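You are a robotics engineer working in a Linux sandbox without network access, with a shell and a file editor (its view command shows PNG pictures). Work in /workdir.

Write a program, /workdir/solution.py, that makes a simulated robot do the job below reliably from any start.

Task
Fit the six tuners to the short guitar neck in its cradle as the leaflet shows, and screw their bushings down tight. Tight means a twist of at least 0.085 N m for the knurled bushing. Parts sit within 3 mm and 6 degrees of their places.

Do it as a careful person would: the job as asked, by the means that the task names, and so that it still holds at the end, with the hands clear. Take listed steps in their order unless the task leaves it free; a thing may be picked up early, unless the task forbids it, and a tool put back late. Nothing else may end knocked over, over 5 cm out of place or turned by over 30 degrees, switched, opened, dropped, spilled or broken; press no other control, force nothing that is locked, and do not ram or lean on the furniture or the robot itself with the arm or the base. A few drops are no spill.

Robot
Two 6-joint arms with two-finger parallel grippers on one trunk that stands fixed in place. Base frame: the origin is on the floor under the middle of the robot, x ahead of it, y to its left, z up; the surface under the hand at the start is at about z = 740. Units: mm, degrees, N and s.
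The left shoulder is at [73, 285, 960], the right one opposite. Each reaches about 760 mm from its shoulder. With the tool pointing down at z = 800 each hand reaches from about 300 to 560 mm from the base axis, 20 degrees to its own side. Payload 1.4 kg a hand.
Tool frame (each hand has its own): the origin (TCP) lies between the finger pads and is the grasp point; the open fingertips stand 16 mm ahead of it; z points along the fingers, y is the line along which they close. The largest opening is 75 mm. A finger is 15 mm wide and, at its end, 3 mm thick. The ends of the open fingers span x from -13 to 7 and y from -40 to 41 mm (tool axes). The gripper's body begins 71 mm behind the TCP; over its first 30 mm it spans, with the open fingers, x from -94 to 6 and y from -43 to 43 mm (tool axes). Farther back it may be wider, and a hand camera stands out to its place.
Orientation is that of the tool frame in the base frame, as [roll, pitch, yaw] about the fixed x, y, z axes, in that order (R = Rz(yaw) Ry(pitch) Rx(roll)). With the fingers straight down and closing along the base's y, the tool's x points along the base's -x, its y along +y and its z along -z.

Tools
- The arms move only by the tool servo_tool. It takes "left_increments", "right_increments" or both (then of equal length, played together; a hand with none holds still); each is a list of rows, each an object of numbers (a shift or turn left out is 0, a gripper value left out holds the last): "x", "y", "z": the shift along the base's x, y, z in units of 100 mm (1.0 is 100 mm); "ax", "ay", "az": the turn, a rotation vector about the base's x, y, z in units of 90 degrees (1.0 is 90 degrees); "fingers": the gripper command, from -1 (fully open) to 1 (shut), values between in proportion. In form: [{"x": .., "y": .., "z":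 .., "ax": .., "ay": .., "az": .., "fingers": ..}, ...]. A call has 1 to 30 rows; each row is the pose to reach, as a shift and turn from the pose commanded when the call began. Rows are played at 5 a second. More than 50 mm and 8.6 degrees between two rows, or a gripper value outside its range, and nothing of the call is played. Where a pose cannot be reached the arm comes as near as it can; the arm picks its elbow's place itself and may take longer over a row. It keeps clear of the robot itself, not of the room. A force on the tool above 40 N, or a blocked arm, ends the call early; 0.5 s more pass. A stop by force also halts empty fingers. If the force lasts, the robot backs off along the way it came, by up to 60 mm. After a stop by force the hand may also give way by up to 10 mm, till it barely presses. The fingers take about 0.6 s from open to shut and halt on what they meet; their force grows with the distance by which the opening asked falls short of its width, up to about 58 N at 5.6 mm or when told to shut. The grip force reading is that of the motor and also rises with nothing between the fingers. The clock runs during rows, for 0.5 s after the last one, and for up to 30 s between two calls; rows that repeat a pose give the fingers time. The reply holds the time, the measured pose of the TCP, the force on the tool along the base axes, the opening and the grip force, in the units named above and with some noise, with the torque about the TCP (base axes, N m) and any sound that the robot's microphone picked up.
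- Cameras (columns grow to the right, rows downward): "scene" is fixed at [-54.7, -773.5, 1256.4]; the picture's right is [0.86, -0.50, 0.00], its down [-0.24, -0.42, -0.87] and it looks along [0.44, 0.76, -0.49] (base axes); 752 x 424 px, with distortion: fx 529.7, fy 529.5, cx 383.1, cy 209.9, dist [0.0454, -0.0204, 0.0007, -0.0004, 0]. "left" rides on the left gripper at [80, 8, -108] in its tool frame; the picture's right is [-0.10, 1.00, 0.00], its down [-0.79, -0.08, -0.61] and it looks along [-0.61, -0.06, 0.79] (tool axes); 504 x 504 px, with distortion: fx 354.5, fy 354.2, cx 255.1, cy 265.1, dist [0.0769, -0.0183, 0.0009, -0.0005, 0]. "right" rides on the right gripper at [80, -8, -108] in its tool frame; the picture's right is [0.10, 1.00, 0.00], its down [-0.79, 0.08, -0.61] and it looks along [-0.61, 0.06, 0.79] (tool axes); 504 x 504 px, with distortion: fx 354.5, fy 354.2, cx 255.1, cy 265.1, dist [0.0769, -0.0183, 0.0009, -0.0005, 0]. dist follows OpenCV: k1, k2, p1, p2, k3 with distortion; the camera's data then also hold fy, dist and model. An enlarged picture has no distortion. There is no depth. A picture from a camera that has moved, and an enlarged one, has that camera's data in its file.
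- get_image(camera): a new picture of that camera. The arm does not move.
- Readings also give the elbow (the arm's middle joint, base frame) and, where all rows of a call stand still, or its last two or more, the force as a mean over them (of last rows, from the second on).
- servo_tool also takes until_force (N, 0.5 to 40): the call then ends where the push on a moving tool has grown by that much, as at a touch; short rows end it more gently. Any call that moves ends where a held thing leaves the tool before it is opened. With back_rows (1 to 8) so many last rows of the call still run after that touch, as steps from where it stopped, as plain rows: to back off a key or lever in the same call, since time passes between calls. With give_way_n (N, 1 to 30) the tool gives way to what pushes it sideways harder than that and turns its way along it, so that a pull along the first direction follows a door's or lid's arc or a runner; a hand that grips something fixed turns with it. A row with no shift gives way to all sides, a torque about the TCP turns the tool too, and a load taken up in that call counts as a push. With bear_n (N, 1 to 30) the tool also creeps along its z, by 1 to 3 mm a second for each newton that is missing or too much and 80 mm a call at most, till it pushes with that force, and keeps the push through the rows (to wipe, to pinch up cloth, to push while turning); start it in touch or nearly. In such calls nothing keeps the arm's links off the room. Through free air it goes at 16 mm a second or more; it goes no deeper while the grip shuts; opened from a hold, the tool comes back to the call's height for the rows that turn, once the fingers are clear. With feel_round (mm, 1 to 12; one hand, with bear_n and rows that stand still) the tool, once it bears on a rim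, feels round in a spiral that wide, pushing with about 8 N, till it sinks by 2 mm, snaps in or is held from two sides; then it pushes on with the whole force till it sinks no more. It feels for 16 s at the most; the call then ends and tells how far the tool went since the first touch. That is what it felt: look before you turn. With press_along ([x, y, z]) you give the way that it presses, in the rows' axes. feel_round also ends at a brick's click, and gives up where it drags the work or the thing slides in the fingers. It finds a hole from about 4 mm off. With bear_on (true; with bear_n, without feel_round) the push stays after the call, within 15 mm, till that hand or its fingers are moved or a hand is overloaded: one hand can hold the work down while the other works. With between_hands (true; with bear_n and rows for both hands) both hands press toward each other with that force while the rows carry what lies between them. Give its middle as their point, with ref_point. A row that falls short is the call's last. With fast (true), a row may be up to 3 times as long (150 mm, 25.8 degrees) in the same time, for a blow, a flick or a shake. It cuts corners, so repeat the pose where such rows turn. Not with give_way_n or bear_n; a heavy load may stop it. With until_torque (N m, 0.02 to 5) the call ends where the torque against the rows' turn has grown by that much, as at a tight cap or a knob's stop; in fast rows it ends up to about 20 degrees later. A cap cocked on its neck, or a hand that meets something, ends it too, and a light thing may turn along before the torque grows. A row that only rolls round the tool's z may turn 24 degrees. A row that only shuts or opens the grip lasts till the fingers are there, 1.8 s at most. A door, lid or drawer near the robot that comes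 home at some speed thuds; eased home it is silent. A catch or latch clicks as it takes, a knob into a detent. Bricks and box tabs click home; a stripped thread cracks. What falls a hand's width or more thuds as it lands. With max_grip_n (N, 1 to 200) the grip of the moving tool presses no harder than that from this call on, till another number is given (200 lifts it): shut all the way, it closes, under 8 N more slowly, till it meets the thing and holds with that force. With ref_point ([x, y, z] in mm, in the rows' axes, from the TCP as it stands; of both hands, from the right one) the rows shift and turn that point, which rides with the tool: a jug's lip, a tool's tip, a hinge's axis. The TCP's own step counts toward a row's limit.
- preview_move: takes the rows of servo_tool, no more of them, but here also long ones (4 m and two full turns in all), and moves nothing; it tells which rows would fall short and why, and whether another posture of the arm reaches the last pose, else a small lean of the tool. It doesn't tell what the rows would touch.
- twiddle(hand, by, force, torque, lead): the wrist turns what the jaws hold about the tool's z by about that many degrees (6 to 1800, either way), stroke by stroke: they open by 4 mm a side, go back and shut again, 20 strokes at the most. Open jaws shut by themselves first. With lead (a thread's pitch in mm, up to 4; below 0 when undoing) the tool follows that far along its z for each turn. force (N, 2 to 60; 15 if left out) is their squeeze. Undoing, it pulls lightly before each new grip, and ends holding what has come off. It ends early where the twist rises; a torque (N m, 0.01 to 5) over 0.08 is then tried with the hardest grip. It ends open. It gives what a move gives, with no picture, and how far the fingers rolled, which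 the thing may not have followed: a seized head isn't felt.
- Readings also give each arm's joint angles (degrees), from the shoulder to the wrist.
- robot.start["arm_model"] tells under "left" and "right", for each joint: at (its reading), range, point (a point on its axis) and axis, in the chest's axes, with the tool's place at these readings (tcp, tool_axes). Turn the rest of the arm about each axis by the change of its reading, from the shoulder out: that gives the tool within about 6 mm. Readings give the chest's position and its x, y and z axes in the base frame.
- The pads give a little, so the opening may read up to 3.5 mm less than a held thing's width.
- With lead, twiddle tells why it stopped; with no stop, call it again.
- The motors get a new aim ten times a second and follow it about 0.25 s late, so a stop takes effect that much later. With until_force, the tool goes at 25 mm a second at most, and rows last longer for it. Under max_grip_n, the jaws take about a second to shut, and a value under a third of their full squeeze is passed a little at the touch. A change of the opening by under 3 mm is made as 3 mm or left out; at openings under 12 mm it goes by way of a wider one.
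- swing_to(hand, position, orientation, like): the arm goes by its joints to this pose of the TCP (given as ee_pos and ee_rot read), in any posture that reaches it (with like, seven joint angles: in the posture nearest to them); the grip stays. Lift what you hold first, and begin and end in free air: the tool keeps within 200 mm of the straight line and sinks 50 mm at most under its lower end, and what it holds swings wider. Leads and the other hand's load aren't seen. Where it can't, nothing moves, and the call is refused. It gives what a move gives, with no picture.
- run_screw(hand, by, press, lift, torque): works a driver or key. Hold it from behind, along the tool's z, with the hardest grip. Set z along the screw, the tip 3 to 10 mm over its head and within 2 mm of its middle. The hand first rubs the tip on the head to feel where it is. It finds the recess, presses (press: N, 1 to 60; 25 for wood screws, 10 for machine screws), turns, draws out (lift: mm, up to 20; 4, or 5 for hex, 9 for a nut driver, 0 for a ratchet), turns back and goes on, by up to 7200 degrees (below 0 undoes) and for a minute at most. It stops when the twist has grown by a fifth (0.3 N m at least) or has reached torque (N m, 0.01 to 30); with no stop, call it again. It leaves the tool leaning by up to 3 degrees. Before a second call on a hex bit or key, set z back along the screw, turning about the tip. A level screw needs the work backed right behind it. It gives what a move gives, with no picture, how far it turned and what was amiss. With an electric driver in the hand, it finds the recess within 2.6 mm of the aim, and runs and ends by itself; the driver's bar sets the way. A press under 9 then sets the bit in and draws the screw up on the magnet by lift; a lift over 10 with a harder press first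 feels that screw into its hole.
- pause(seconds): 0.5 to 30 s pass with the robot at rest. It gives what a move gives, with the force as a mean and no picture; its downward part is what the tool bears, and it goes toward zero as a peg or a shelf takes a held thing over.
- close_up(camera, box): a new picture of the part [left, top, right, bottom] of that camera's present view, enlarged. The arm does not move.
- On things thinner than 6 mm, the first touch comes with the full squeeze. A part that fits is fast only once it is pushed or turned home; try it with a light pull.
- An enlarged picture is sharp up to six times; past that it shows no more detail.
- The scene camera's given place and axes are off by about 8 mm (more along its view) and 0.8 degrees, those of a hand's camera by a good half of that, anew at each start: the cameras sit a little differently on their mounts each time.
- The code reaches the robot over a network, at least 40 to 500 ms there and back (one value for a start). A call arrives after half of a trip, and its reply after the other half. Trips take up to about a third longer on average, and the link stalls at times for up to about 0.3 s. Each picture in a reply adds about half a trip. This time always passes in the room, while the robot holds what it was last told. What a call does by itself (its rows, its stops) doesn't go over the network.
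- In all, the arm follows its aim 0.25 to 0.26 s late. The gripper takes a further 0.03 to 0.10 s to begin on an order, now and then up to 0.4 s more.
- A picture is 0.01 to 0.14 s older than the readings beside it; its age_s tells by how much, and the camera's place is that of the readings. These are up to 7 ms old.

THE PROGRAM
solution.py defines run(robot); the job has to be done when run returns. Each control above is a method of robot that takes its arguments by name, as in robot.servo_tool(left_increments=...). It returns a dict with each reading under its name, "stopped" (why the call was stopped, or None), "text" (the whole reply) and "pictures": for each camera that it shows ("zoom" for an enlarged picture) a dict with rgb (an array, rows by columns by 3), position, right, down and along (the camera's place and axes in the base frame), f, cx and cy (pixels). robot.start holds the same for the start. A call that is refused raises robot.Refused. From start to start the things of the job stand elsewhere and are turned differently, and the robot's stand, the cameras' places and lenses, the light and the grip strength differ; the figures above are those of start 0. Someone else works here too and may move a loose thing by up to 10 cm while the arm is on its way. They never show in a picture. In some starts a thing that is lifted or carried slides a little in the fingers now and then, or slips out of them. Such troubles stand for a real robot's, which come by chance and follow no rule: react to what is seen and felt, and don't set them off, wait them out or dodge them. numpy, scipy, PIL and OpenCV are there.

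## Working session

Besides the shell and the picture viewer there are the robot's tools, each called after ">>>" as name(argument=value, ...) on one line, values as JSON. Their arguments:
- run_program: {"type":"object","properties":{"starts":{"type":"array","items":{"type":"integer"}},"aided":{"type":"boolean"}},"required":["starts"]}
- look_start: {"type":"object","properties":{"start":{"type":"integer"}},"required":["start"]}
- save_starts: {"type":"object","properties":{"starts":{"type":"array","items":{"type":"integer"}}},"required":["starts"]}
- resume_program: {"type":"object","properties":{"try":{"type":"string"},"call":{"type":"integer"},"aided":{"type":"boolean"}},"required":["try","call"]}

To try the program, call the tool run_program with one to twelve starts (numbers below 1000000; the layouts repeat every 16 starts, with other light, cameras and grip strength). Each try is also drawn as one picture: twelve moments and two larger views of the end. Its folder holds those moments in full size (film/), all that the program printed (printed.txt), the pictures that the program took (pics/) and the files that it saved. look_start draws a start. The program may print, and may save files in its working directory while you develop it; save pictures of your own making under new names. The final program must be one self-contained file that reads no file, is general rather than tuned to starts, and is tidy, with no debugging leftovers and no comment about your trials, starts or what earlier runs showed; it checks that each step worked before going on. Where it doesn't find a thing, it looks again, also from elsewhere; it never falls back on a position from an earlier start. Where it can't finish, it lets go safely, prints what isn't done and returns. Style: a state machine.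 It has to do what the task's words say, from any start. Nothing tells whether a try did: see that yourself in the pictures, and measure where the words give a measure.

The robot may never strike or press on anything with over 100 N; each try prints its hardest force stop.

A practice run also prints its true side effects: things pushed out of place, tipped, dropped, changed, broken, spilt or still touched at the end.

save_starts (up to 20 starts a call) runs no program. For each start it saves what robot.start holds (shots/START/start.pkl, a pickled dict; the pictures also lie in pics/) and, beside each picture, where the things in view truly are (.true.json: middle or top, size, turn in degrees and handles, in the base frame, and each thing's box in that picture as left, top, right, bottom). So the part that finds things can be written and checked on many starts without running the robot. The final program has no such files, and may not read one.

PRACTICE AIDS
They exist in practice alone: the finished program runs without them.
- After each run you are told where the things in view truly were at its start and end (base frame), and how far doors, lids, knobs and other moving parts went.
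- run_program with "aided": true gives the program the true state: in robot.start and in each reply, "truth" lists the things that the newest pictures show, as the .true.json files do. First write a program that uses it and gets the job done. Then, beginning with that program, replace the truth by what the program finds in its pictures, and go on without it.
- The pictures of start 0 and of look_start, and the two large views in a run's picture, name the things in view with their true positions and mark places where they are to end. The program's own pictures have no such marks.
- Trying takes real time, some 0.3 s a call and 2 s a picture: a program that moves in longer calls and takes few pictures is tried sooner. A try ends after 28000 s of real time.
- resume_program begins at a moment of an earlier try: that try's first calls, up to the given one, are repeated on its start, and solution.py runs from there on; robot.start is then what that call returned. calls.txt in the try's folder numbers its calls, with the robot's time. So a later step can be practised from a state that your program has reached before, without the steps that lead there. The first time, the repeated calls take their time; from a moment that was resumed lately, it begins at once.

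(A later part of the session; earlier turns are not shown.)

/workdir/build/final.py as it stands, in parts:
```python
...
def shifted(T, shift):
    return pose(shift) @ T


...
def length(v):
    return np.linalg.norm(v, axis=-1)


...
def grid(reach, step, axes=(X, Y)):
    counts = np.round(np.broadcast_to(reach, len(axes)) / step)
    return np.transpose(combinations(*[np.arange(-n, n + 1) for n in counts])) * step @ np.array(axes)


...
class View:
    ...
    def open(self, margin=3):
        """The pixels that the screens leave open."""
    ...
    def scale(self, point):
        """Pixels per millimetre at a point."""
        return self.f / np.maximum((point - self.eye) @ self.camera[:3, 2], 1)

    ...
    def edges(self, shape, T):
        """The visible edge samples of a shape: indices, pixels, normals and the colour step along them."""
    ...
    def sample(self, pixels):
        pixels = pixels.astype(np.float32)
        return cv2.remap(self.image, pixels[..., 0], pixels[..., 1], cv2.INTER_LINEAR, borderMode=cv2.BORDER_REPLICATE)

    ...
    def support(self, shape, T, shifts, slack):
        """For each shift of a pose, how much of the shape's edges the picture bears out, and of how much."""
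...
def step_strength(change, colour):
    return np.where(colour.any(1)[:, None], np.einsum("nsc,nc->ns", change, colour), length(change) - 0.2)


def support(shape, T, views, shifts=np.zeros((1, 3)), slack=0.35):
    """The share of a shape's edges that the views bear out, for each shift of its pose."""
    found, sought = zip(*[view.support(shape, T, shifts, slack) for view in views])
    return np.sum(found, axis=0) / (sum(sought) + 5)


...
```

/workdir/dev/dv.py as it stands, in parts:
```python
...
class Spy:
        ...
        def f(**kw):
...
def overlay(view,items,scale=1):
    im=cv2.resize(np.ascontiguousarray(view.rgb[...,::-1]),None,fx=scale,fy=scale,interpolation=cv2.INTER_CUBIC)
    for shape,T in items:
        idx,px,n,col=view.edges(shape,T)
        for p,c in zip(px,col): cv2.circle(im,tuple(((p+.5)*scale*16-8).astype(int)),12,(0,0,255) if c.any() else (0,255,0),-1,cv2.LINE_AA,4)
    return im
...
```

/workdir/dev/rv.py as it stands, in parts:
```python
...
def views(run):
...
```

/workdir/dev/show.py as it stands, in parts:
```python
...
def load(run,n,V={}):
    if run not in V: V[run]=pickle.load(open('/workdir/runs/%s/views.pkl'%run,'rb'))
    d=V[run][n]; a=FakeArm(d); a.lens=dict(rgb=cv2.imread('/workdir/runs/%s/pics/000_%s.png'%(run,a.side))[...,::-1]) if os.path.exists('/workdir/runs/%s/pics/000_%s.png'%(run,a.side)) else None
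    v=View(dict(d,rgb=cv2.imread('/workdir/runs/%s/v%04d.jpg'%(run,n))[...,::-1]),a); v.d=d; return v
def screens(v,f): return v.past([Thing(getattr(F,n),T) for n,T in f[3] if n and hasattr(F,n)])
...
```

View /workdir/tmp/a.png

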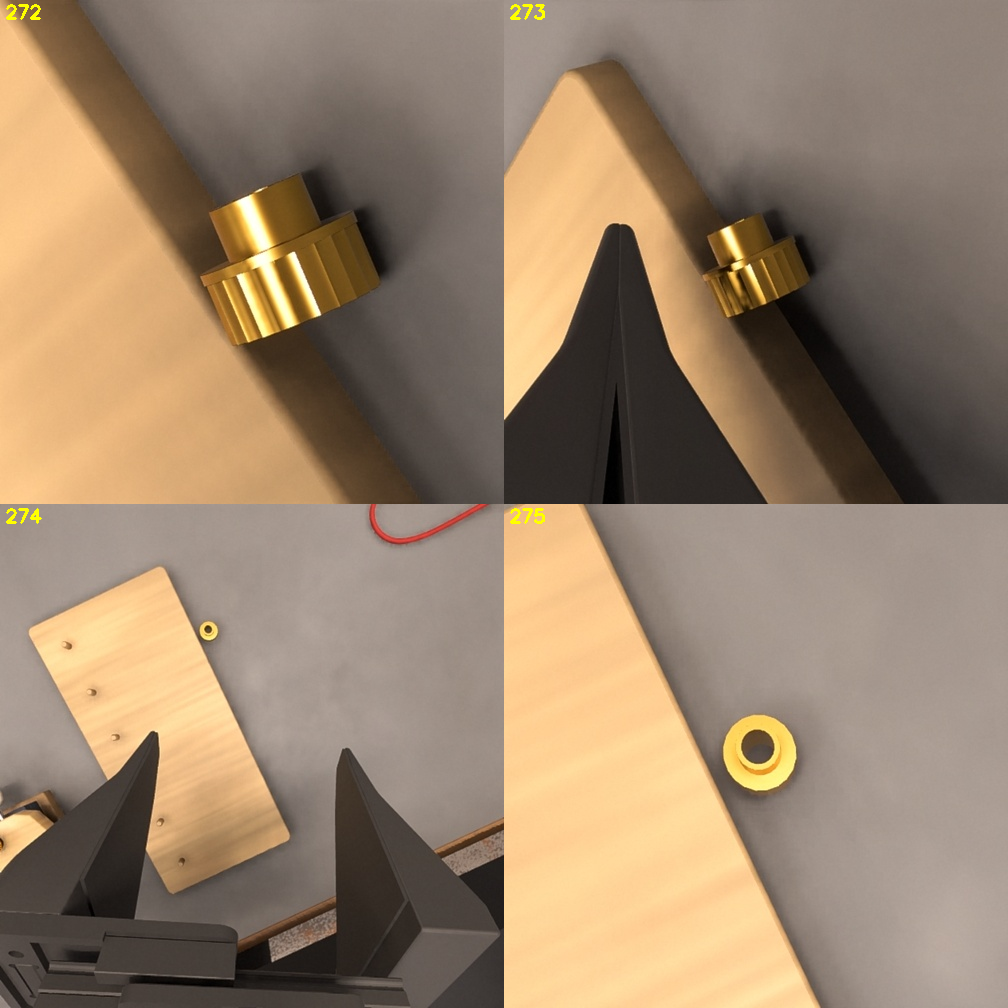

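```bash
cd /workdir; sed -n '308,372p' runs/058_start100/log.txt | grep -v "track TUNER" | cut -c1-170; echo; sed -n '210,245p' runs/058_start110/log.txt | grep -v "track TUNER\|local" | cut -c1-170
```

```text
  take cost 0.1 left w 47 [475.4 221.8 759.1] t170.0 b-95 q [ -1.  49.  88.  45.  10. -85.]
  track NECK True v197 N0.74 [453.5  -5.6 752.9] t0.3 b-5 moved [-1.3  0.2 -0.1 -0.3  0.  -0.2]
  track NECK True v198 N0.71 [454.   -5.7 752.9] t0.4 b-5 moved [ 0.5 -0.  -0.  -0.   0.   0.1]
  took w47.0 [435 t=982 real=2342 pics=199]
  track NECK True v199 N0.80 [319.3  -0.1 828.5] t0.8 b-0 moved [-0.   0.7 -1.1 -0.  -0.1 -0.1]
  track NECK True v200 N0.79 [319.8  -1.2 826.8] t0.7 b0 moved [ 0.1 -0.2  0.2  0.1 -0.1 -0. ]
  track NECK True v201 N0.78 [321.   -2.4 826.9] t0.7 b0 moved [ 0.9  0.5  0.6  0.  -0.2  0.2]
  track NECK True v202 N0.79 [321.3  -2.6 827.2] t0.7 b0 moved [ 1.   0.6 -0.2  0.1 -0.1  0.1]
  track NECK True v203 N0.74 [320.2  -3.7 828.7] t0.5 b0 moved [-0.2 -0.5 -0.   0.2 -0.1 -0.1]
  track NECK True v204 N0.73 [320.2  -3.7 828.7] t0.5 b0 moved [-0.  -0.2  0.   0.  -0.1 -0. ]
  track NECK True v205 N0.76 [318.1  -3.7 824.8] t0.5 b-0 moved [-0.9  0.2 -0.   0.1 -0.2 -0. ]
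  track NECK True v206 N0.77 [316.8  -4.1 824. ] t0.3 b-0 moved [-0.1 -0.3 -0.1  0.   0.3 -0. ]
  track NECK True v207 N0.76 [316.6  -3.7 823.1] t0.3 b-0 moved [ 0.1  0.1 -0.2  0.1  0.   0. ]
  track NECK True v208 N0.75 [315.9  -3.7 822.7] t0.1 b-0 moved [ 0.3  0.4  0.2 -0.   0.   0. ]
  track NECK True v209 N0.76 [316.1  -3.7 822.9] t0.1 b-0 moved [ 0.4  0.4  0.3 -0.  -0.1  0.1]
  track NECK True v210 N0.81 [320.3  -3.7 813.6] t0.4 b-0 moved [-0.3 -0.4 -0.2 -0.4  0.2 -0. ]
  track NECK True v211 N0.84 [318.1  -3.7 802.6] t0.4 b-0 moved [ 0.3  0.3  0.5 -0.2  0.   0.1]
  track NECK True v212 N0.73 [318.3  -4.2 797.1] t0.7 b-0 moved [ 0.7  0.5  1.  -0.5  0.5  0.1]
  track NECK True v213 N0.75 [318.8  -4.4 798. ] t0.5 b-0 moved [ 1.5  0.4  3.7 -0.2  0.2  0.2]
== INSPECT [468 t=1018 real=2394 pics=214]
  track NECK True v214 N0.80 [316.7  -3.6 790.8] t0.7 b0 moved [-1.4 -0.1  0.  -0.8  0.2  0.2]
PRINT Trouble in INSPECT: the neck does not lie in its seat
== RECOVER [471 t=1024 real=2401 pics=215]
== INSPECT [472 t=1026 real=2402 pics=215]
  track NECK True v215 N0.80 [317.9  -3.7 791.4] t1.2 b0 moved [ 1.2 -0.   0.5 -0.2  0.6  0. ]
    local v215 N0.80 [-0.  0.  0. -0.  0. -0.]
  check_tuner True [ 0.5 -0.2 -0.2 -0.2  0.1 -0.6] | tune[278, 37, 785] y90 t0
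    local v215 N0.80 T0.86 [-0. -0. -0. -0.  0.  0.]
  check_tuner True [ 0.8  0.1 -0.  -0.   0.3  0.1] | tune[278, -5, 785] y90 t0
    local v215 N0.81 T0.89 [-0. -0. -0. -0. -0.  0.]
  check_tuner True [ 0.8  0.2 -0.1 -0.5 -0.6  0.8] | tune[356, -47, 785] y-90 t0
    local v215 N0.81 T0.94 [-0. -0. -0. -0. -0. -0.]
  check_tuner True [ 0.7  0.3 -0.1 -0.1  0.1 -0.7] | tune[278, -47, 785] y89 t0
    local v215 N0.81 T0.94 [-0. -0. -0. -0. -0. -0.]
  check_tuner True [ 1.  -0.  -0.2 -0.2 -0.6  0.8] | tune[356, -5, 785] y-90 t0
    local v215 N0.81 T0.94 [-0. -0. -0. -0. -0. -0.]
  check_tuner True [ 1.1  0.1 -0.1 -0.2 -0.4  0.3] | tune[356, 37, 785] y-90 t0
== LAY_NECK [474 t=1029 real=2411 pics=216]
PRINT Trouble in LAY_NECK: the cradle or the neck is not where it was
== RECOVER [476 t=1033 real=2416 pics=217]
== INSPECT [477 t=1035 real=2417 pics=217]
  track NECK True v217 N0.71 [316.7  -3.3 790.8] t0.9 b0 moved [-1.2  0.3 -0.6  0.1 -0.4 -0. ]
    local v217 N0.71 [-0. -0. -0.  0. -0. -0.]
  check_tuner True [-0.7  0.1 -0.3 -0.1  0.3 -0.4] | tune[278, 37, 785] y90 t0
    local v217 N0.71 T0.84 [-0. -0. -0.  0. -0. -0.]
  check_tuner True [-0.3  0.5 -0.2  0.1  0.4  0.4] | tune[278, -5, 785] y90 t0
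    local v217 N0.71 T0.87 [ 0.  0. -0.  0.  0. -0.]
  check_tuner True [-0.3  0.9 -0.3 -0.1 -0.5  0.3] | tune[356, -47, 785] y-90 t0
    local v217 N0.72 T0.94 [ 0. -0.  0.  0.  0. -0.]
  check_tuner True [-0.3  0.7 -0.2  0.   0.5 -0.4] | tune[278, -47, 785] y89 t0
    local v217 N0.73 T0.94 [ 0. -0.  0.  0.  0.  0.]
  check_tuner True [-0.3  0.5 -0.4  0.3 -0.2  0.6] | tune[356, -5, 785] y-90 t0
    local v217 N0.73 T0.94 [ 0. -0.  0.  0.  0.  0.]

  track NECK True v133 N0.57 [594.1 -90.1 752.8] t0.3 b-2 moved [-0.2  0.  -0.1 -0.1  0.  -0.1]
  took w46.9 [308 t=572 real=1443 pics=134]
  track NECK True v134 N0.78 [ 409.9 -106.3  822.9] t1.6 b1 moved [-0.8 -4.6 -0.9 -0.1  0.1  0.6]
  track NECK True v135 N0.82 [ 416.2 -104.9  825.3] t0.7 b1 moved [-0.2 -1.   1.  -0.2 -0.1 -0.1]
  track NECK True v136 N0.81 [ 416.  -104.   824.6] t0.6 b1 moved [-0.5 -0.6  0.3 -0.1  0.2 -0.1]
  track NECK True v137 N0.86 [ 417.1 -104.5  828.1] t0.1 b0 moved [-0.3 -0.4  0.3 -0.1  0.2  0. ]
  track NECK True v138 N0.85 [ 417.2 -104.5  828. ] t0.0 b0 moved [-0.1 -0.1  0.1 -0.2  0.2  0. ]
  track NECK True v139 N0.80 [ 416.  -104.2  822.6] t0.5 b0 moved [-0.3  0.6 -0.4  0.3 -0.3  0. ]
  track NECK True v140 N0.82 [ 416.6 -104.8  822.3] t0.4 b0 moved [ 0.3  0.   0.7  0.  -0.2  0. ]
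  track NECK True v141 N0.82 [ 416.6 -104.9  822.3] t0.3 b0 moved [ 1.1  0.4  0.2 -0.  -0.1  0.1]
  track NECK True v142 N0.81 [ 416.2 -104.8  822. ] t0.2 b0 moved [ 0.3  0.6 -0.1 -0.   0.2  0.1]
  track NECK True v143 N0.81 [ 415.9 -105.3  822. ] t0.5 b0 moved [ 0.4  0.2 -0.   0.2 -0.2  0. ]
  track NECK True v144 N0.75 [ 413.  -106.1  812.5] t1.0 b0 moved [-0.5 -0.  -0.4 -0.2  0.6 -0. ]
  track NECK True v145 N0.82 [ 413.5 -106.3  801.5] t0.3 b0 moved [-1.3 -0.8  0.2 -0.  -0.1 -0.2]
  track NECK True v146 N0.77 [ 414.7 -107.8  797.7] t0.8 b0 moved [-0.3 -0.2  0.7 -0.  -0.1 -0.1]
  track NECK True v147 N0.75 [ 414.9 -108.   797.5] t0.9 b0 moved [ 0.7  0.   2.8 -0.1 -0.4  0. ]
== INSPECT [338 t=608 real=1497 pics=148]
  track NECK True v148 N0.75 [ 414.1 -105.4  792.3] t2.0 b0 moved [-0.7  0.2  1.9 -0.3 -2.  -0. ]
PRINT Trouble in INSPECT: the neck does not lie in its seat
== RECOVER [341 t=613 real=1507 pics=149]
== INSPECT [342 t=615 real=1508 pics=149]
  track NECK True v149 N0.75 [ 414.3 -105.6  792.1] t2.0 b0 moved [ 0.2 -0.3 -0.2 -0.1  0.   0. ]
  check_tuner True [-1.  -0.8 -0.2 -0.8 -1.1  0.3] | tune[377, -63, 785] y91 t2
  check_tuner True [-0.9 -0.4 -0.2 -0.2  0.3  0.5] | tune[378, -147, 785] y90 t0
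  check_tuner True [ 1.2  0.3  0.4 -1.7 -2.2 -1.4] | tune[455, -147, 789] y-90 t9
  check_tuner True [-1.2 -0.3 -0.6  0.3  0.1  0.4] | tune[456, -105, 785] y-90 t0
```

```bash
cd /workdir; sed -n '372,395p' runs/058_start100/log.txt | grep -v "track TUNER\|local" | cut -c1-170; echo; sed -n '245,302p' runs/058_start110/log.txt | grep -v "track TUNER\|local" | cut -c1-170; cd dev; python3 show.py 058_start110 143,145,147,148 raw; python3 - <<'E'
from show import *
for run,ns in (('058_start100',(214,215,217)),('058_start110',(143,144,145,146,147,148))):
    for n in ns:
        v=load(run,n); print(run,n,[(t['name'][-8:],t['centre'],t.get('yaw'),t.get('tilt')) for t in v.d['truth'] if 'neck' in t['name'] or 'cradle' in t['name'] or t.get('tilt',0)>1])
E
```

```text
  check_tuner True [-0.3  0.5 -0.3 -0.  -0.2  0.3] | tune[356, 37, 785] y-90 t0
== LAY_NECK [479 t=1038 real=2423 pics=218]
  fretboard True v219 N0.42 [318.   -3.7 791.7] t0.8 b-0 moved [ 1.3 -0.3  1.   0.  -0.  -0. ] | neck[317, 212, 790] y-90 t0
  take cost 0.1 left w 47 [318.  225.  794.8] t169.2 b-90 q [ -1.  17. 135.  31.  11. -89.]
  track NECK True v220 N0.73 [316.7  -3.6 791.7] t0.6 b-0 moved [-1.2  0.  -0.1  0.2 -0.  -0.3]
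  track NECK True v221 N0.71 [316.9  -3.6 791.6] t0.7 b-0 moved [ 0.2  0.  -0.1 -0.1  0.   0. ]
  took w46.7 [492 t=1059 real=2445 pics=222]
  track NECK True v222 N0.78 [320.   -2.6 827.6] t0.9 b-0 moved [ 1.3 -0.3 -1.9  0.5 -1.   0.1]
  track NECK True v223 N0.78 [318.8  -2.8 824.3] t0.9 b-0 moved [-0.9 -0.8 -0.1  0.2 -0.2 -0.2]
  track NECK True v224 N0.76 [319.9  -2.1 823.5] t0.9 b-0 moved [-0.3 -0.5 -0.1  0.1 -0.3 -0.1]
  track NECK True v225 N0.77 [321.3  -1.4 823.6] t0.6 b0 moved [ 0.2  0.   0.4 -0.   0.1  0.1]
  track NECK True v226 N0.78 [321.4  -1.7 824.2] t0.5 b0 moved [ 0.8  0.7 -0.2 -0.   0.2  0.2]
  track NECK True v227 N0.75 [319.5  -2.6 825.2] t0.3 b-0 moved [ 0.3  0.3  0.3  0.  -0.2 -0. ]
  track NECK True v228 N0.74 [320.1  -4.5 828.1] t0.2 b-0 moved [-1.1 -1.   0.3 -0.  -0.  -0.3]
  track NECK True v229 N0.76 [319.   -4.4 823. ] t0.1 b-0 moved [-0.7  0.2 -0.3  0.  -0.1  0. ]
  track NECK True v230 N0.87 [318.8  -3.2 811.6] t0.6 b-0 moved [ 0.2  0.4 -0.1 -0.3  0.6  0.1]
  track NECK True v231 N0.84 [318.9  -2.7 801.3] t0.8 b-0 moved [ 0.3  0.6  0.1 -0.3  0.5  0.2]
  track NECK True v232 N0.73 [318.2  -2.8 794.2] t1.6 b-0 moved [ 0.2  0.6  1.1 -0.2  1.6  0.2]
  track NECK True v233 N0.71 [318.8  -2.9 791.4] t0.7 b-0 moved [ 1.4  0.9  0.3 -0.3  0.3  0.3]
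== INSPECT [519 t=1088 real=2483 pics=234]
  track NECK True v234 N0.80 [317.4  -2.4 791.3] t0.4 b-0 moved [-2.   1.   1.5 -0.4  0.1  0.2]
  track NECK True v234 N0.80 [317.3  -2.2 789.7] t0.0 b-0 moved [-0.1  0.2  0.  -0.   0.   0. ]

  check_tuner True [-1.4 -0.6 -0.2 -0.4  0.1 -0.4] | tune[456, -63, 785] y-91 t0
  check_tuner True [-1.3 -0.4 -0.4 -0.3  0.3  0.3] | tune[378, -105, 785] y91 t0
== LAY_NECK [344 t=618 real=1523 pics=150]
  fretboard True v151 N0.68 [ 416.1 -104.6  791.2] t2.0 b-0 moved [ 1.8  1.1 -0.9  0.1 -0.1 -0.3] | neck[416, 112, 792] y-90 t2
  take cost 0.2 left w 47 [416.4 124.1 796.1] t169.5 b90 q [-28.  34. 102.  35.   9.  57.]
  track NECK True v152 N0.56 [ 415.4 -106.2  790.3] t2.1 b-0 moved [-0.6 -1.6 -1.   0.2 -0.1 -0. ]
  track NECK True v153 N0.41 [ 415.1 -106.6  788.7] t2.2 b-0 moved [-0.3 -0.4 -1.5  0.4 -0.1 -0.1]
  took w46.7 [356 t=638 real=1549 pics=154]
  track NECK True v154 N0.72 [ 410.6 -108.5  833.9] t1.4 b0 moved [-2.4 -0.9  3.  -1.   0.3  0.2]
  track NECK True v155 N0.74 [ 413.2 -108.1  829.9] t1.1 b0 moved [ 0.3 -0.7  1.  -0.1 -0.2 -0.1]
  track NECK True v156 N0.77 [ 417.  -108.   829.9] t1.2 b0 moved [ 0.3  0.1  0.6  0.2 -1.1 -0. ]
  track NECK True v157 N0.76 [ 415.5 -106.8  829.4] t0.8 b0 moved [-0.2  0.   0.7 -0.1 -0.3 -0.1]
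  track NECK True v158 N0.76 [ 416.2 -105.9  827.3] t0.3 b0 moved [-0.3 -0.1  0.  -0.1 -0.3 -0.1]
  track NECK True v159 N0.75 [ 416.2 -105.8  827.2] t0.3 b0 moved [-0.1  0.  -0.  -0.1 -0.1 -0. ]
  track NECK True v160 N0.76 [ 414.2 -104.8  823. ] t0.4 b0 moved [-0.2  0.  -0.2  0.3  0.2  0.1]
  track NECK True v161 N0.77 [ 414.2 -104.8  820.6] t0.5 b0 moved [ 0.2  0.2 -0.   0.   0.1  0. ]
  track NECK True v162 N0.78 [ 414.6 -105.   820.6] t0.3 b0 moved [-0.2 -0.  -0.2  0.  -0.2 -0. ]
  track NECK True v163 N0.79 [ 415.5 -105.4  811.5] t0.8 b0 moved [ 0.2  0.  -0.3 -0.7  0.5 -0. ]
  track NECK True v164 N0.78 [ 416.1 -105.5  799.3] t0.8 b0 moved [ 0.6  0.8 -0.1 -0.6 -0.4  0. ]
  track NECK True v165 N0.73 [ 414.9 -106.   794. ] t0.8 b0 moved [-0.2 -0.1  1.2 -0.7  0.4 -0. ]
  track NECK True v166 N0.76 [ 415.2 -105.8  791.1] t0.8 b0 moved [-0.3 -0.   1.2 -0.6 -0.4 -0.1]
== INSPECT [384 t=666 real=1587 pics=167]
  track NECK True v167 N0.82 [ 416.  -106.   791.3] t0.4 b0 moved [ 0.7 -0.2  1.6 -0.1  0.4 -0.1]
  track NECK True v167 N0.82 [ 416.1 -105.8  789.7] t0.0 b0 moved [ 0.1  0.2  0.  -0.  -0.  -0. ]
  check_tuner True [ 0.5 -1.2  0.  -0.3 -0.3  0.5] | tune[378, -63, 785] y91 t0
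  check_tuner True [ 0.2 -0.2 -0.1  0.3  0.   0.8] | tune[378, -147, 785] y90 t0
  check_tuner True [-0.  -0.3 -0.2  0.5 -0.5  0.4] | tune[456, -147, 785] y-90 t0
  check_tuner True [-0.6 -0.7 -0.4  0.2  0.3  0.4] | tune[456, -105, 785] y-90 t0
  check_tuner True [-0.6 -1.2 -0.  -0.5  0.5 -0.3] | tune[456, -63, 785] y-91 t0
  check_tuner True [ 0.2 -0.7 -0.2 -0.1  0.1  0.2] | tune[378, -105, 785] y91 t0
== FETCH [387 t=672 real=1603 pics=168]
  examine [ 361. -244.  756.] v169 B0.15 T0.12 -> nothing
  examine [ 568. -221.  747.] v170 B0.43 T0.18 -> nothing
  stock v168 right parts 12 dropped []
  sight True v171 B0.88 [ 465.3 -208.6  739.4] t0.6 b0 moved [ 0.7 -0.7  0.3] | bush[466, -209, 746] y-150 t0
  take cost 1.0 right w 13 [ 465.2 -208.4  760.1] t179.4 b90 q [ 7. 44. 95. 41.  2. 99.]
  track BUSHING False v172 B0.01 [ 465.3 -208.6  739.4] t0.6 b0 moved [0. 0. 0. 0. 0. 0.]
  track BUSHING False v173 B0.12 [ 465.3 -208.6  739.4] t0.6 b0 moved [0. 0. 0. 0. 0. 0.]
PRINT Trouble in FETCH: the jaws closed on 0 mm instead of 13
== RECOVER [398 t=696 real=1658 pics=174]
== INSPECT [400 t=700 real=1662 pics=174]
  track NECK True v174 N0.89 [ 416.1 -105.4  790.7] t0.2 b0 moved [ 0.1  0.4  0.9  0.2  0.1 -0. ]
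058_start100 214 [('tar neck', [317.0, 212.0, 790.0], -90.0, 0), ('k cradle', [317.0, 220.0, 765.0], -90.0, 0)]
058_start100 215 [('tar neck', [317.0, 212.0, 790.0], -90.0, 0), ('k cradle', [317.0, 220.0, 765.0], -90.0, 0)]
058_start100 217 [('tar neck', [317.0, 212.0, 790.0], -90.0, 0), ('k cradle', [317.0, 220.0, 765.0], -90.0, 0)]
058_start110 143 [('tar neck', [418.0, 113.0, 823.0], -90.0, 1), ('ed tuner', [456.0, -148.0, 789.0], -90.0, 9), ('k cradle', [417.0, 120.0, 765.0], -90.0, 0)]
058_start110 144 [('tar neck', [415.0, 112.0, 813.0], -90.0, 1), ('ed tuner', [456.0, -148.0, 789.0], -90.0, 9), ('k cradle', [417.0, 120.0, 765.0], -90.0, 0)]
058_start110 145 [('tar neck', [416.0, 112.0, 802.0], -90.0, 1), ('ed tuner', [456.0, -148.0, 789.0], -90.0, 9), ('k cradle', [417.0, 120.0, 765.0], -90.0, 0)]
058_start110 146 [('tar neck', [417.0, 110.0, 795.0], -90.0, 0), ('ed tuner', [455.0, -148.0, 789.0], -90.0, 9), ('k cradle', [417.0, 120.0, 765.0], -90.0, 0)]
058_start110 147 [('tar neck', [417.0, 110.0, 794.0], -90.0, 1), ('ed tuner', [455.0, -148.0, 789.0], -90.0, 9), ('k cradle', [417.0, 120.0, 765.0], -90.0, 0)]
058_start110 148 [('tar neck', [416.0, 112.0, 792.0], -90.0, 2), ('ed tuner', [455.0, -147.0, 789.0], -90.0, 9), ('ed tuner', [377.0, -63.0, 785.0], 91.0, 2), ('k cradle', [417.0, 120.0, 765.0], -90.0, 0)]
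```

View /workdir/tmp/a.png

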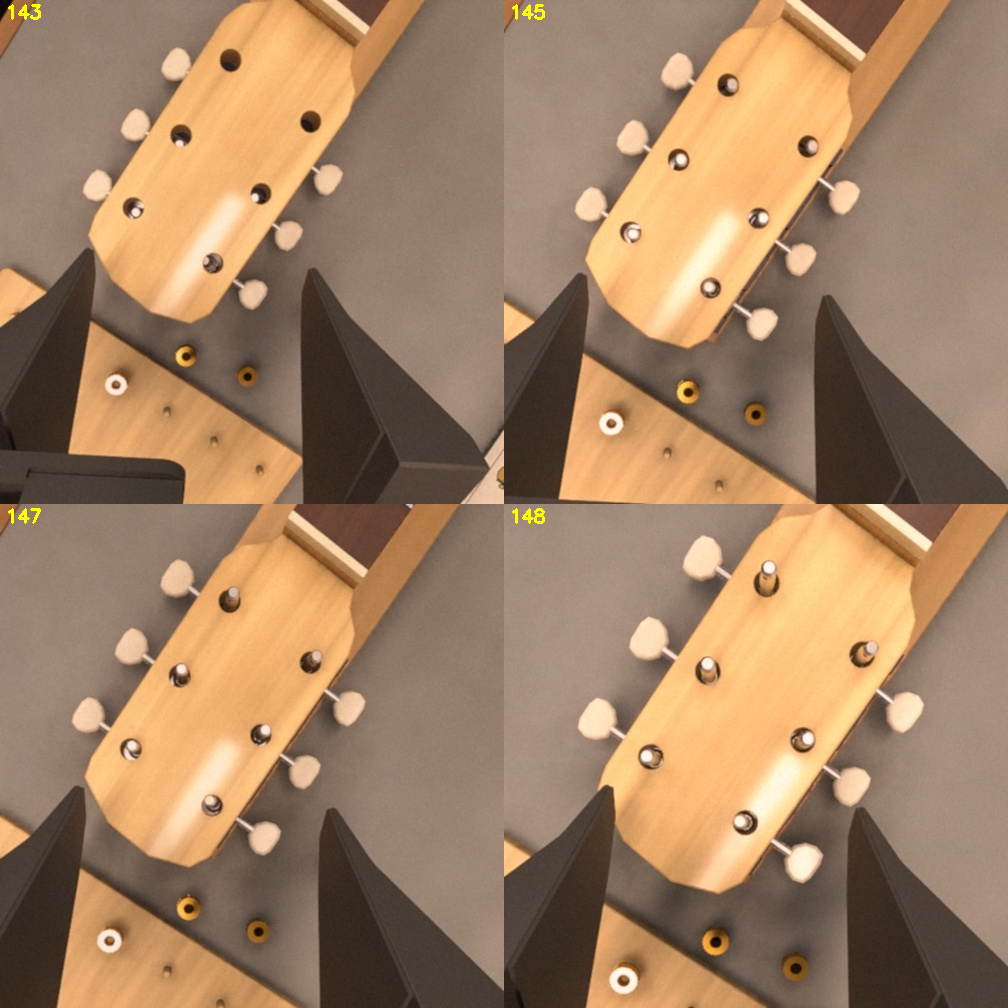

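```bash
cd /workdir; grep -n "check_tuner\|^==" runs/058_start110/log.txt | sed -n 1,45p | grep -v SEARCH | cut -c1-150; cd dev; python3 - <<'E'
from show import *
run='058_start110'
V=pickle.load(open('/workdir/runs/%s/views.pkl'%run,'rb')); last=None
for n,d in enumerate(V[:150]):
    s=[(t['centre'],t.get('yaw'),t.get('tilt')) for t in d['truth'] if 'sealed' in t['name'] and length(np.subtract(t['centre'][:2],(456,-147)))<8 and t['centre'][2]<800]
    if s and s!=last: print(n,d['call'],s); last=s
E
```

```text
1:== CALIBRATE [0 t=0 real=0 pics=0]
2:== SURVEY [60 t=120 real=238 pics=31]
23:== FETCH [89 t=191 real=523 pics=51]
32:== CARRY [102 t=222 real=601 pics=57]
35:== SEAT_TUNER [104 t=226 real=642 pics=58]
45:  check_tuner True [-0.9 -0.2 -0.1  0.3 -0.1 -0.1] | tune[456, -105, 785] y-90 t0
46:== FETCH [116 t=239 real=678 pics=62]
56:== CARRY [131 t=272 real=820 pics=69]
59:== SEAT_TUNER [133 t=277 real=833 pics=70]
69:  check_tuner True [-0.8 -0.  -0.2  0.1  0.1 -0.2] | tune[456, -147, 785] y-90 t0
70:== FETCH [145 t=290 real=853 pics=74]
79:== CARRY [159 t=316 real=914 pics=80]
82:== SEAT_TUNER [161 t=320 real=918 pics=81]
92:  check_tuner True [-0.5 -0.4  0.1  0.4  0.2 -0. ] | tune[456, -63, 785] y-90 t0
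93:== FETCH [173 t=333 real=935 pics=85]
100:== CARRY [186 t=351 real=958 pics=89]
103:== SEAT_TUNER [188 t=355 real=966 pics=90]
127:  check_tuner True [-0.2 -0.1 -0.4  0.   0.2  0. ] | tune[378, -63, 785] y90 t0
128:== FETCH [214 t=383 real=1011 pics=100]
136:== CARRY [226 t=406 real=1058 pics=105]
139:== SEAT_TUNER [229 t=411 real=1068 pics=106]
149:  check_tuner True [-0.4 -0.3 -0.2  0.   0.5 -0.2] | tune[378, -147, 785] y90 t0
150:== FETCH [241 t=425 real=1090 pics=110]
157:== CARRY [253 t=466 real=1216 pics=114]
162:== FETCH [264 t=486 real=1249 pics=117]
172:== CARRY [279 t=524 real=1357 pics=124]
175:== SEAT_TUNER [281 t=528 real=1365 pics=125]
185:  check_tuner True [-0.8 -0.1 -0.5  0.1  0.1  0. ] | tune[377, -105, 785] y90 t0
186:== INSPECT [293 t=542 real=1388 pics=129]
189:  check_tuner True [-0.4 -0.4 -0.2  0.1  0.3 -0.3] | tune[378, -63, 785] y90 t0
192:  check_tuner True [-0.2  0.  -0.6  0.5  0.2  0.5] | tune[378, -147, 785] y90 t0
195:  check_tuner True [-0.9  0.  -0.3  0.7  0.2 -0.3] | tune[455, -147, 785] y-90 t0
198:  check_tuner True [-0.9 -0.3 -0.2  0.2  0.2  0.1] | tune[455, -105, 785] y-90 t0
201:  check_tuner True [-0.4 -0.5  0.  -0.   0.3 -0.1] | tune[456, -63, 785] y-90 t0
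204:  check_tuner True [-0.9 -0.1 -0.8  0.4  0.3  0.1] | tune[377, -105, 785] y90 t0
205:== LAY_NECK [295 t=545 real=1411 pics=130]
226:== INSPECT [338 t=608 real=1497 pics=148]
229:== RECOVER [341 t=613 real=1507 pics=149]
230:== INSPECT [342 t=615 real=1508 pics=149]
234:  check_tuner True [-1.  -0.8 -0.2 -0.8 -1.1  0.3] | tune[377, -63, 785] y91 t2
237:  check_tuner True [-0.9 -0.4 -0.2 -0.2  0.3  0.5] | tune[378, -147, 785] y90 t0
240:  check_tuner True [ 1.2  0.3  0.4 -1.7 -2.2 -1.4] | tune[455, -147, 789] y-90 t9
72 138 [([457.0, -148.0, 798.0], -90.0, 0)]
73 145 [([456.0, -147.0, 785.0], -90.0, 0)]
96 203 [([455.0, -147.0, 785.0], -90.0, 0)]
134 310 [([456.0, -148.0, 789.0], -90.0, 9)]
146 333 [([455.0, -148.0, 789.0], -90.0, 9)]
148 341 [([455.0, -147.0, 789.0], -90.0, 9)]
```

```bash
cd /workdir; sed -n '392,425p' runs/058_start104/log.txt | cut -c1-150; echo; sed -n '298,308p' runs/058_start109/log.txt | cut -c1-170; grep -n -B4 "not where it was" runs/058_start102/log.txt | cut -c1-150
```

```text
  strokes left 235 lean 0 q3min 61
  check_bushing 7 v214  [391.4   5.6 791.7] t0.4 b0 | bush[391, 4, 798] y28 t0
    turn True q6 109 lag 1.25 err [ 1.   0.2 -0.6] F [ 2.6 -3.7  0. ] M [-0.04 -0.06  0.02]
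    turn True q6 109 lag 1.46 err [-0.2 -1.5  0.6] F [ 2.5 -4.9  0.1] M [-0.05 -0.06  0.04]
    turn True q6 110 lag 1.18 err [-0.6 -0.9 -0.3] F [ 3.4 -4.5 -0.3] M [-0.07 -0.01  0.03]
    turn True q6 109 lag 1.76 err [-1.2 -1.5 -0.6] F [ 4.6 -4.9 -2.2] M [-0.03 -0.02  0.03]
    turn True q6 109 lag 1.80 err [-0.1 -0.9 -0.5] F [ 2.4 -3.8 -0.2] M [-0.06 -0.06  0.06]
    turn True q6 109 lag 1.84 err [-0.9 -0.8 -0. ] F [ 3.1 -3.2  0.4] M [0.01 0.04 0.06]
    turn True q6 109 lag 1.70 err [-0.4 -1.  -0.6] F [ 2.6 -3.3 -1.8] M [ 0.   -0.03  0.06]
    turn True q6 109 lag 1.95 err [ 0.2 -1.1  0.4] F [ 3.1 -4.2 -0.4] M [-0.09 -0.02  0.04]
    turn True q6 110 lag 1.20 err [ 0.7 -0.9 -0.1] F [ 3.6 -3.6  0.2] M [-0.04 -0.03  0.07]
   [564] servo_tool stopped=stopped in row 6 (left hand): the torque grew by the amount asked; the commanded pose is now the measured one | 
    turn False q6 52 lag 0.00 err [0. 0. 0.] F [-3.9  6.1 -0.4] M [-0.07 -0.04 -0.17]
   [568] servo_tool stopped=stopped in row 3 (left hand): the torque grew by the amount asked; the commanded pose is now the measured one | 
    turn False q6 51 lag 0.00 err [0. 0. 0.] F [-5.4  5.5 -2.2] M [-0.21 -0.03 -0.12]
PRINT Trouble in SCREW: the jaws missed the bushing's head
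== RECOVER [571 t=1021 real=2175 pics=215]
== INSPECT [573 t=1026 real=2178 pics=215]
  track NECK True v215 N0.76 [366.4  47.3 790.5] t1.2 b0 moved [ 0.6  1.2  0.8 -0.1 -1.2  0. ]
  track NECK True v215 N0.76 [366.5  46.8 789.7] t0.0 b0 moved [ 0.1 -0.5  0.   0.   0.   0. ]
  check_bushing 1 v215 N0.76 [390.4   5.1 785.7] t0.4 b0 | bush[391, 3, 792] y-15 t0
  check_bushing 5 v215 N0.76 [342.3  46.5 789.7] t0.3 b0 | bush[343, 45, 798] y124 t0
  check_bushing 5 v215 N0.76 [390.9  46.7 789.7] t0.3 b0 | bush[391, 46, 798] y76 t0
  check_bushing 5 v215 N0.76 [342.1  88.9 789.7] t0.1 b0 | bush[343, 88, 798] y-60 t0
  check_bushing 5 v215 N0.76 [343.1   4.5 789.7] t0.2 b0 | bush[343, 3, 798] y103 t0
  check_bushing 5 v215 N0.76 [390.3  89.  789.7] t0.3 b0 | bush[391, 88, 798] y-101 t0
== SCREW [575 t=1028 real=2187 pics=216]
  strokes left 245 lean 0 q3min 89
  check_bushing 7 v216  [342.5  45.8 791.7] t0.2 b0 | bush[343, 45, 798] y124 t0
    turn True q6 113 lag 1.69 err [ 1.7 -0.2 -0.1] F [ 4.  -3.  -1.2] M [-0.04 -0.06  0.05]
    turn True q6 113 lag 1.75 err [2.1 0.5 0.2] F [ 2.4 -2.4 -0.3] M [-0.1  -0.05  0.03]
    turn True q6 113 lag 1.92 err [ 0.9 -0.1  0.3] F [ 3.3 -2.7 -1.1] M [-0.03 -0.05  0.02]
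    turn True q6 113 lag 1.92 err [ 0.3  0.5 -0.1] F [ 3.7 -2.6 -0.9] M [ 0.   -0.01  0.05]
    turn True q6 113 lag 1.38 err [ 1.1  0.8 -0.1] F [ 2.2 -2.9  0.4] M [ 0.04 -0.02  0.06]

  sink 7.5 True lag [ 0.1 -0.1  1.1] F [-0.24 -0.5   1.82] before 1.4
  check_bushing 7 v177  [441.1 -96.2 791.7] t0.1 b0 | bush[441, -97, 798] y-31 t0
== FETCH [398 t=859 real=1906 pics=178]
  examine [ 402. -193.  756.] v179 B0.22 T0.14 -> nothing
  stock v178 right parts 12 dropped []
  sight True v180 B0.91 [ 517.2 -143.2  738.8] t1.1 b1 moved [0.2 0.3 1.8] | bush[517, -144, 746] y-85 t0
  take cost 0.1 right w 13 [ 517.1 -142.9  756. ] t178.9 b91 q [14. 61. 63. 59. -0. 98.]
  track BUSHING False v181 B-0.08 [ 517.2 -143.2  738.8] t1.1 b1 moved [0. 0. 0. 0. 0. 0.]
  track BUSHING False v182 B0.04 [ 517.2 -143.2  738.8] t1.1 b1 moved [0. 0. 0. 0. 0. 0.]
PRINT Trouble in FETCH: the jaws closed on 0 mm instead of 13
== RECOVER [408 t=879 real=1941 pics=183]
190-    local v136 T0.70 C0.40 [ 0.3 -0.6 -0.1 -0.   0.1 -0. ]
191-  hold v137 T0.76 w16.9 offset [ 2.2  0.1 20.7] change [-0.1 -0.1 -0.   0.  -0.1  0.1] at [440.2  94.9 783.8] t0.3 b-0 | tune[456, 96, 805] y-90 t
192-    local v137 T0.76 C0.22 [ 0.4 -0.6  0.1 -0.   0.1  0.1]
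193-  hold v138 T0.78 w16.9 offset [ 2.2  0.1 20.7] change [-0.1 -0.1 -0.   0.1 -0.1  0. ] at [440.9  95.  774.9] t0.2 b-0 | tune[457, 95, 796] y-90 t
194:PRINT Trouble in SEAT_TUNER: the cradle or the neck is not where it was
--
199-== SEAT_TUNER [314 t=630 real=1583 pics=140]
200-  hold v140 T0.72 w16.9 offset [ 1.8  0.1 21.1] change [ 0.  -0.   0.  -0.   0.   0.3] at [440.2  94.3 802.8] t0.1 b-0 | tune[456, 95, 824] y-90 t
201-    local v140 T0.72 C0.35 [ 0.4 -0.6  0.3 -0.   0.1 -0. ]
202-  hold v141 T0.81 w16.9 offset [ 1.9  0.1 21.1] change [ 0.1 -0.   0.  -0.   0.1  0.1] at [439.8  94.3 782.2] t0.4 b0 | tune[455, 95, 803] y-89 t0
203:PRINT Trouble in SEAT_TUNER: the cradle or the neck is not where it was
--
208-== SEAT_TUNER [320 t=638 real=1598 pics=143]
209-  hold v143 T0.68 w16.9 offset [ 1.9  0.  20.9] change [ 0.1 -0.1  0.   0.1  0.2  0. ] at [440.7  94.9 801.3] t0.3 b-0 | tune[456, 95, 822] y-90 t
210-    local v143 T0.68 C0.26 [ 1.3  0.2  0.6 -0.   0.1  0.2]
211-  hold v144 T0.77 w16.9 offset [ 1.9  0.1 21. ] change [ 0.1 -0.   0.1 -0.1  0.2 -0.4] at [442.1  94.3 783.7] t0.2 b0 | tune[458, 94, 805] y-90 t0
212:PRINT Trouble in SEAT_TUNER: the cradle or the neck is not where it was
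--
246-== SEAT_TUNER [353 t=709 real=1737 pics=156]
247-  hold v156 T0.67 w16.9 offset [ 2.4  0.2 19.4] change [-0.3 -0.1 -0.2  0.1 -0.7  0.2] at [439.4  96.3 802.4] t0.7 b-0 | tune[455, 96, 824] y-89 t
248-    local v156 T0.67 C0.38 [ 0.3 -0.  -0.  -0.   0.   0. ]
249-  hold v157 T0.79 w16.9 offset [ 2.4  0.1 19.5] change [-0.3 -0.1 -0.2  0.2 -0.6 -0.1] at [439.8  95.3 782.9] t0.3 b0 | tune[455, 95, 804] y-89 t0
250:PRINT Trouble in SEAT_TUNER: the cradle or the neck is not where it was
```

```bash
cd /workdir/dev; python3 show.py 058_start102 138,141,157 both; sed -n '251,275p' ../runs/058_start102/log.txt | cut -c1-130 | grep -v local; grep -n "^ *56[4-9]\|^ *57[01]" ../runs/058_start104/calls.txt | cut -c1-260
```

```text
138 [('TUNER', np.float64(0.78), array([440.9,  95. , 774.9]), 0), ('CRADLE', np.float64(0.07), array([416.7,  95. , 770.6]), 0), ('CRADLE', np.float64(0.07), array([416.7,  95. , 770.6]), 0)]
141 [('TUNER', np.float64(0.81), array([439.8,  94.3, 782.2]), 0), ('CRADLE', np.float64(0.14), array([416.7,  94.5, 771.1]), 0), ('CRADLE', np.float64(0.14), array([416.7,  94.5, 771.1]), 0)]
157 [('TUNER', np.float64(0.79), array([439.8,  95.3, 782.9]), 0), ('CRADLE', np.float64(0.19), array([417.1,  95.3, 770.8]), 0), ('CRADLE', np.float64(0.19), array([417.1,  95.3, 770.8]), 0)]
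== RECOVER [356 t=711 real=1743 pics=158]
== CARRY [357 t=715 real=1747 pics=158]
  hold v158 T0.73 w16.9 offset [ 2.1  0.2 19.9] change [-0.4  0.   0.4 -0.1 -0.1 -0.2] at [440.6  94.5 847.1] t0.2 b0 | tune[457, 
  destination [440.   94.8 768.6] t0.0 b-0 q [-26.  54.  70.  56.  -0. -26.]
== SEAT_TUNER [359 t=718 real=1754 pics=159]
  hold v159 T0.69 w16.9 offset [ 2.   0.1 19.8] change [-0.  -0.1 -0.   0.1 -0.1  0.2] at [439.1  94.9 802.3] t0.1 b-1 | tune[455,
  hold v160 T0.79 w16.9 offset [ 2.1  0.1 19.9] change [ 0.  -0.   0.  -0.1 -0.   0. ] at [440.9  94.1 783.1] t0.3 b-0 | tune[456,
  hold v161 T0.80 w16.9 offset [ 2.1  0.1 19.9] change [ 0.  -0.1 -0.   0.  -0.   0.1] at [441.4  94.  776.3] t0.2 b-0 | tune[457,
  sink 4.5 True lag [-0.5 -0.   1.2] F [-0.62  0.31  1.48] before 1.9
  track TUNER True v162 C0.29 T0.81 [439.2  94.7 764.8] t0.2 b-0 moved [-0.8 -0.2 -0.3  0.1 -0.1  0.1]
  check_tuner True [-0.8 -0.2 -0.3  0.1 -0.1  0.1] | tune[456, 95, 785] y-90 t0
== INSPECT [371 t=731 real=1772 pics=163]
  track TUNER True v163 C0.52 T0.93 [391.6  53.2 764.7] t0.4 b-180 moved [-0.5  0.1 -0.9  0.5  0.1  0.7]
  check_tuner True [-0.5  0.1 -0.9  0.5  0.1  0.7] | tune[378, 53, 785] y90 t0
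  track TUNER True v163 C0.52 T0.94 [391.6  95.2 765. ] t0.1 b180 moved [-0.7  0.1 -0.6  0.1  0.  -0. ]
  check_tuner True [-0.7  0.1 -0.6  0.1  0.  -0. ] | tune[378, 95, 785] y90 t0
  track TUNER True v163 C0.52 T0.94 [392.3 137.1 765.2] t0.5 b179 moved [-0.2  0.1 -0.3 -0.2  0.4 -0.5]
  check_tuner True [-0.2  0.1 -0.3 -0.2  0.4 -0.5] | tune[378, 137, 785] y90 t0
564:564 1011.7 s servo_tool
565:565 1013.5 s servo_tool
566:566 1014.5 s servo_tool
567:567 1015.8 s servo_tool
568:568 1017.0 s servo_tool
569:569 1018.8 s servo_tool
570:570 1019.9 s servo_tool
571:571 1021.4 s servo_tool
```

View /workdir/tmp/a.png

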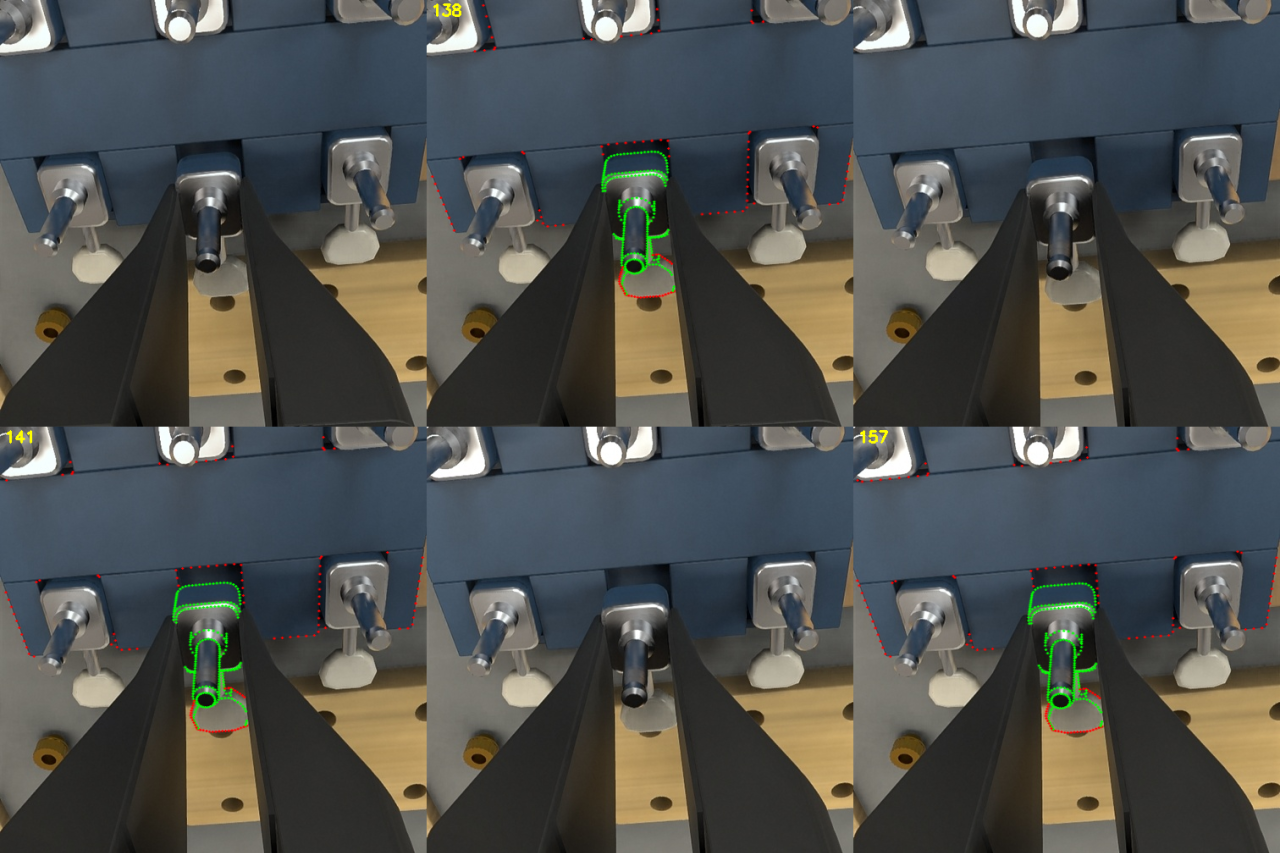

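```bash
cd /workdir/dev; cat > e3.py <<'E'
from show import *
ims=[]
for n in (138,141):
    v=load('058_start102',n); f=[f for f in v.d['fits'] if f[0]=='CRADLE'][0]; v=screens(v,f); T=f[1]
    idx,px,nrm,col=v.edges(CRADLE,T); ac=nrm[:,None]*max(.35*v.scale(T[:3,3]),1)
    p=np.tanh(step_strength(v.sample(px[:,None]+ac)-v.sample(px[:,None]-ac),col)/.8)[:,0]
    im=overlay(v,[],1.27)
    for q,s,c in zip(px,p,col): cv2.circle(im,tuple((q*1.27).astype(int)),3,(0,255,0) if s>.2 else (0,0,255) if s<-.2 else (0,255,255),-1 if c.any() and abs(abs(c@BRIGHT)-1)>.01 else 1)
    ims.append(im); print(n,len(p),p.mean(),np.maximum(p,0).mean())
cv2.imwrite('/workdir/tmp/a.png',np.hstack(ims))
E
python3 e3.py
```

```text
138 83 0.05125893393973951 0.4736967672264961
141 87 0.13181940441306852 0.5209113330104753
```

View /workdir/tmp/a.png

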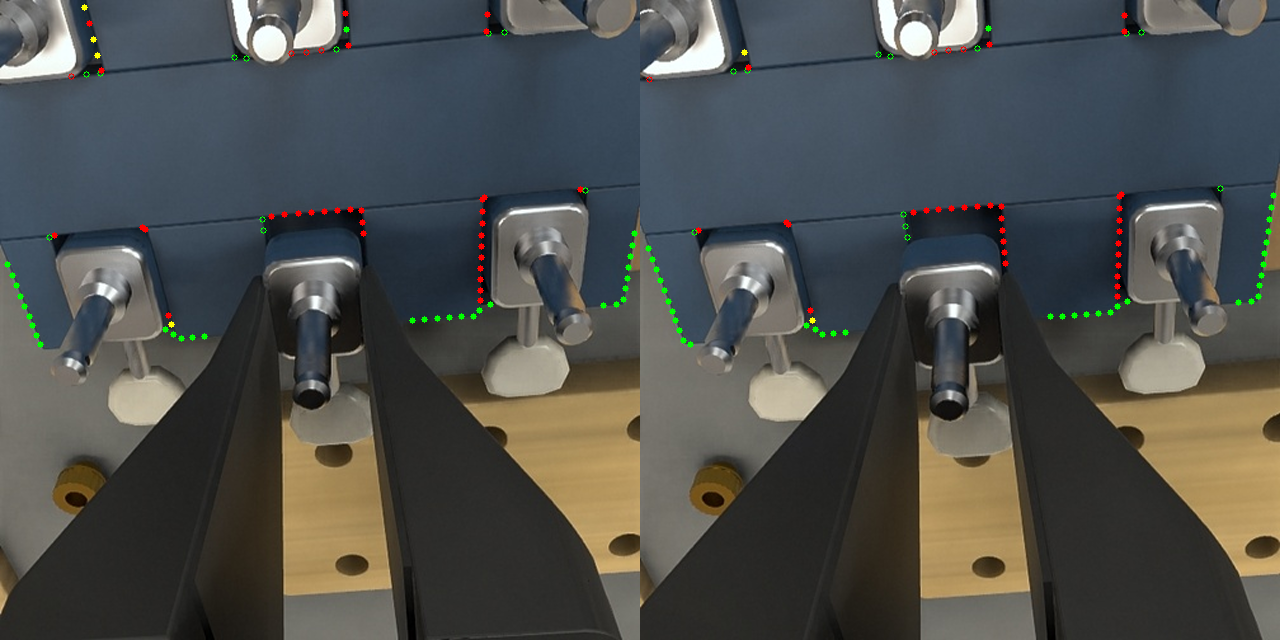

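```bash
cd /workdir/dev; cat ed.py; cat > e4.py <<'E'
from show import *
for n in (137,138,141,144,157):
    v0=load('058_start102',n); f=[f for f in v0.d['fits'] if f[0]=='CRADLE'][0]; T=f[1]
    sc=[(a,P) for a,P in f[3] if a=='TUNER' and P[2,3]<767]
    out=[]
    for sh in ((0,0,0),(0,15,0),(10,0,0),(20,-30,0),(0,60,0)):
        out.append(max(support(TUNER,shifted(P,np.array(sh)),[v0],grid(1,.5),.5).max() for a,P in sc))
    print(n,round(f[2],2),np.round(out,2))
E
python3 e4.py
```

```text
def edit(p,*pairs):
    p='/workdir/src/'+p+'.py'; s=open(p).read()
    for a,b in pairs:
        assert s.count(a)==1,(p,a,s.count(a))
        s=s.replace(a,b)
    open(p,'w').write(s)
def span(p,a,b,new):
    p='/workdir/src/'+p+'.py'; s=open(p).read(); assert s.count(a)==1,(a,s.count(a)); i=s.index(a); j=s.index(b,i) if b else len(s); open(p,'w').write(s[:i]+new+s[j:])
137 0.22 [0.91 0.5  0.37 0.21 0.43]
138 0.07 [0.92 0.49 0.38 0.31 0.29]
141 0.14 [0.91 0.47 0.37 0.15 0.38]
144 0.2 [0.89 0.49 0.37 0.17 0.53]
157 0.19 [0.93 0.5  0.39 0.26 0.38]
```

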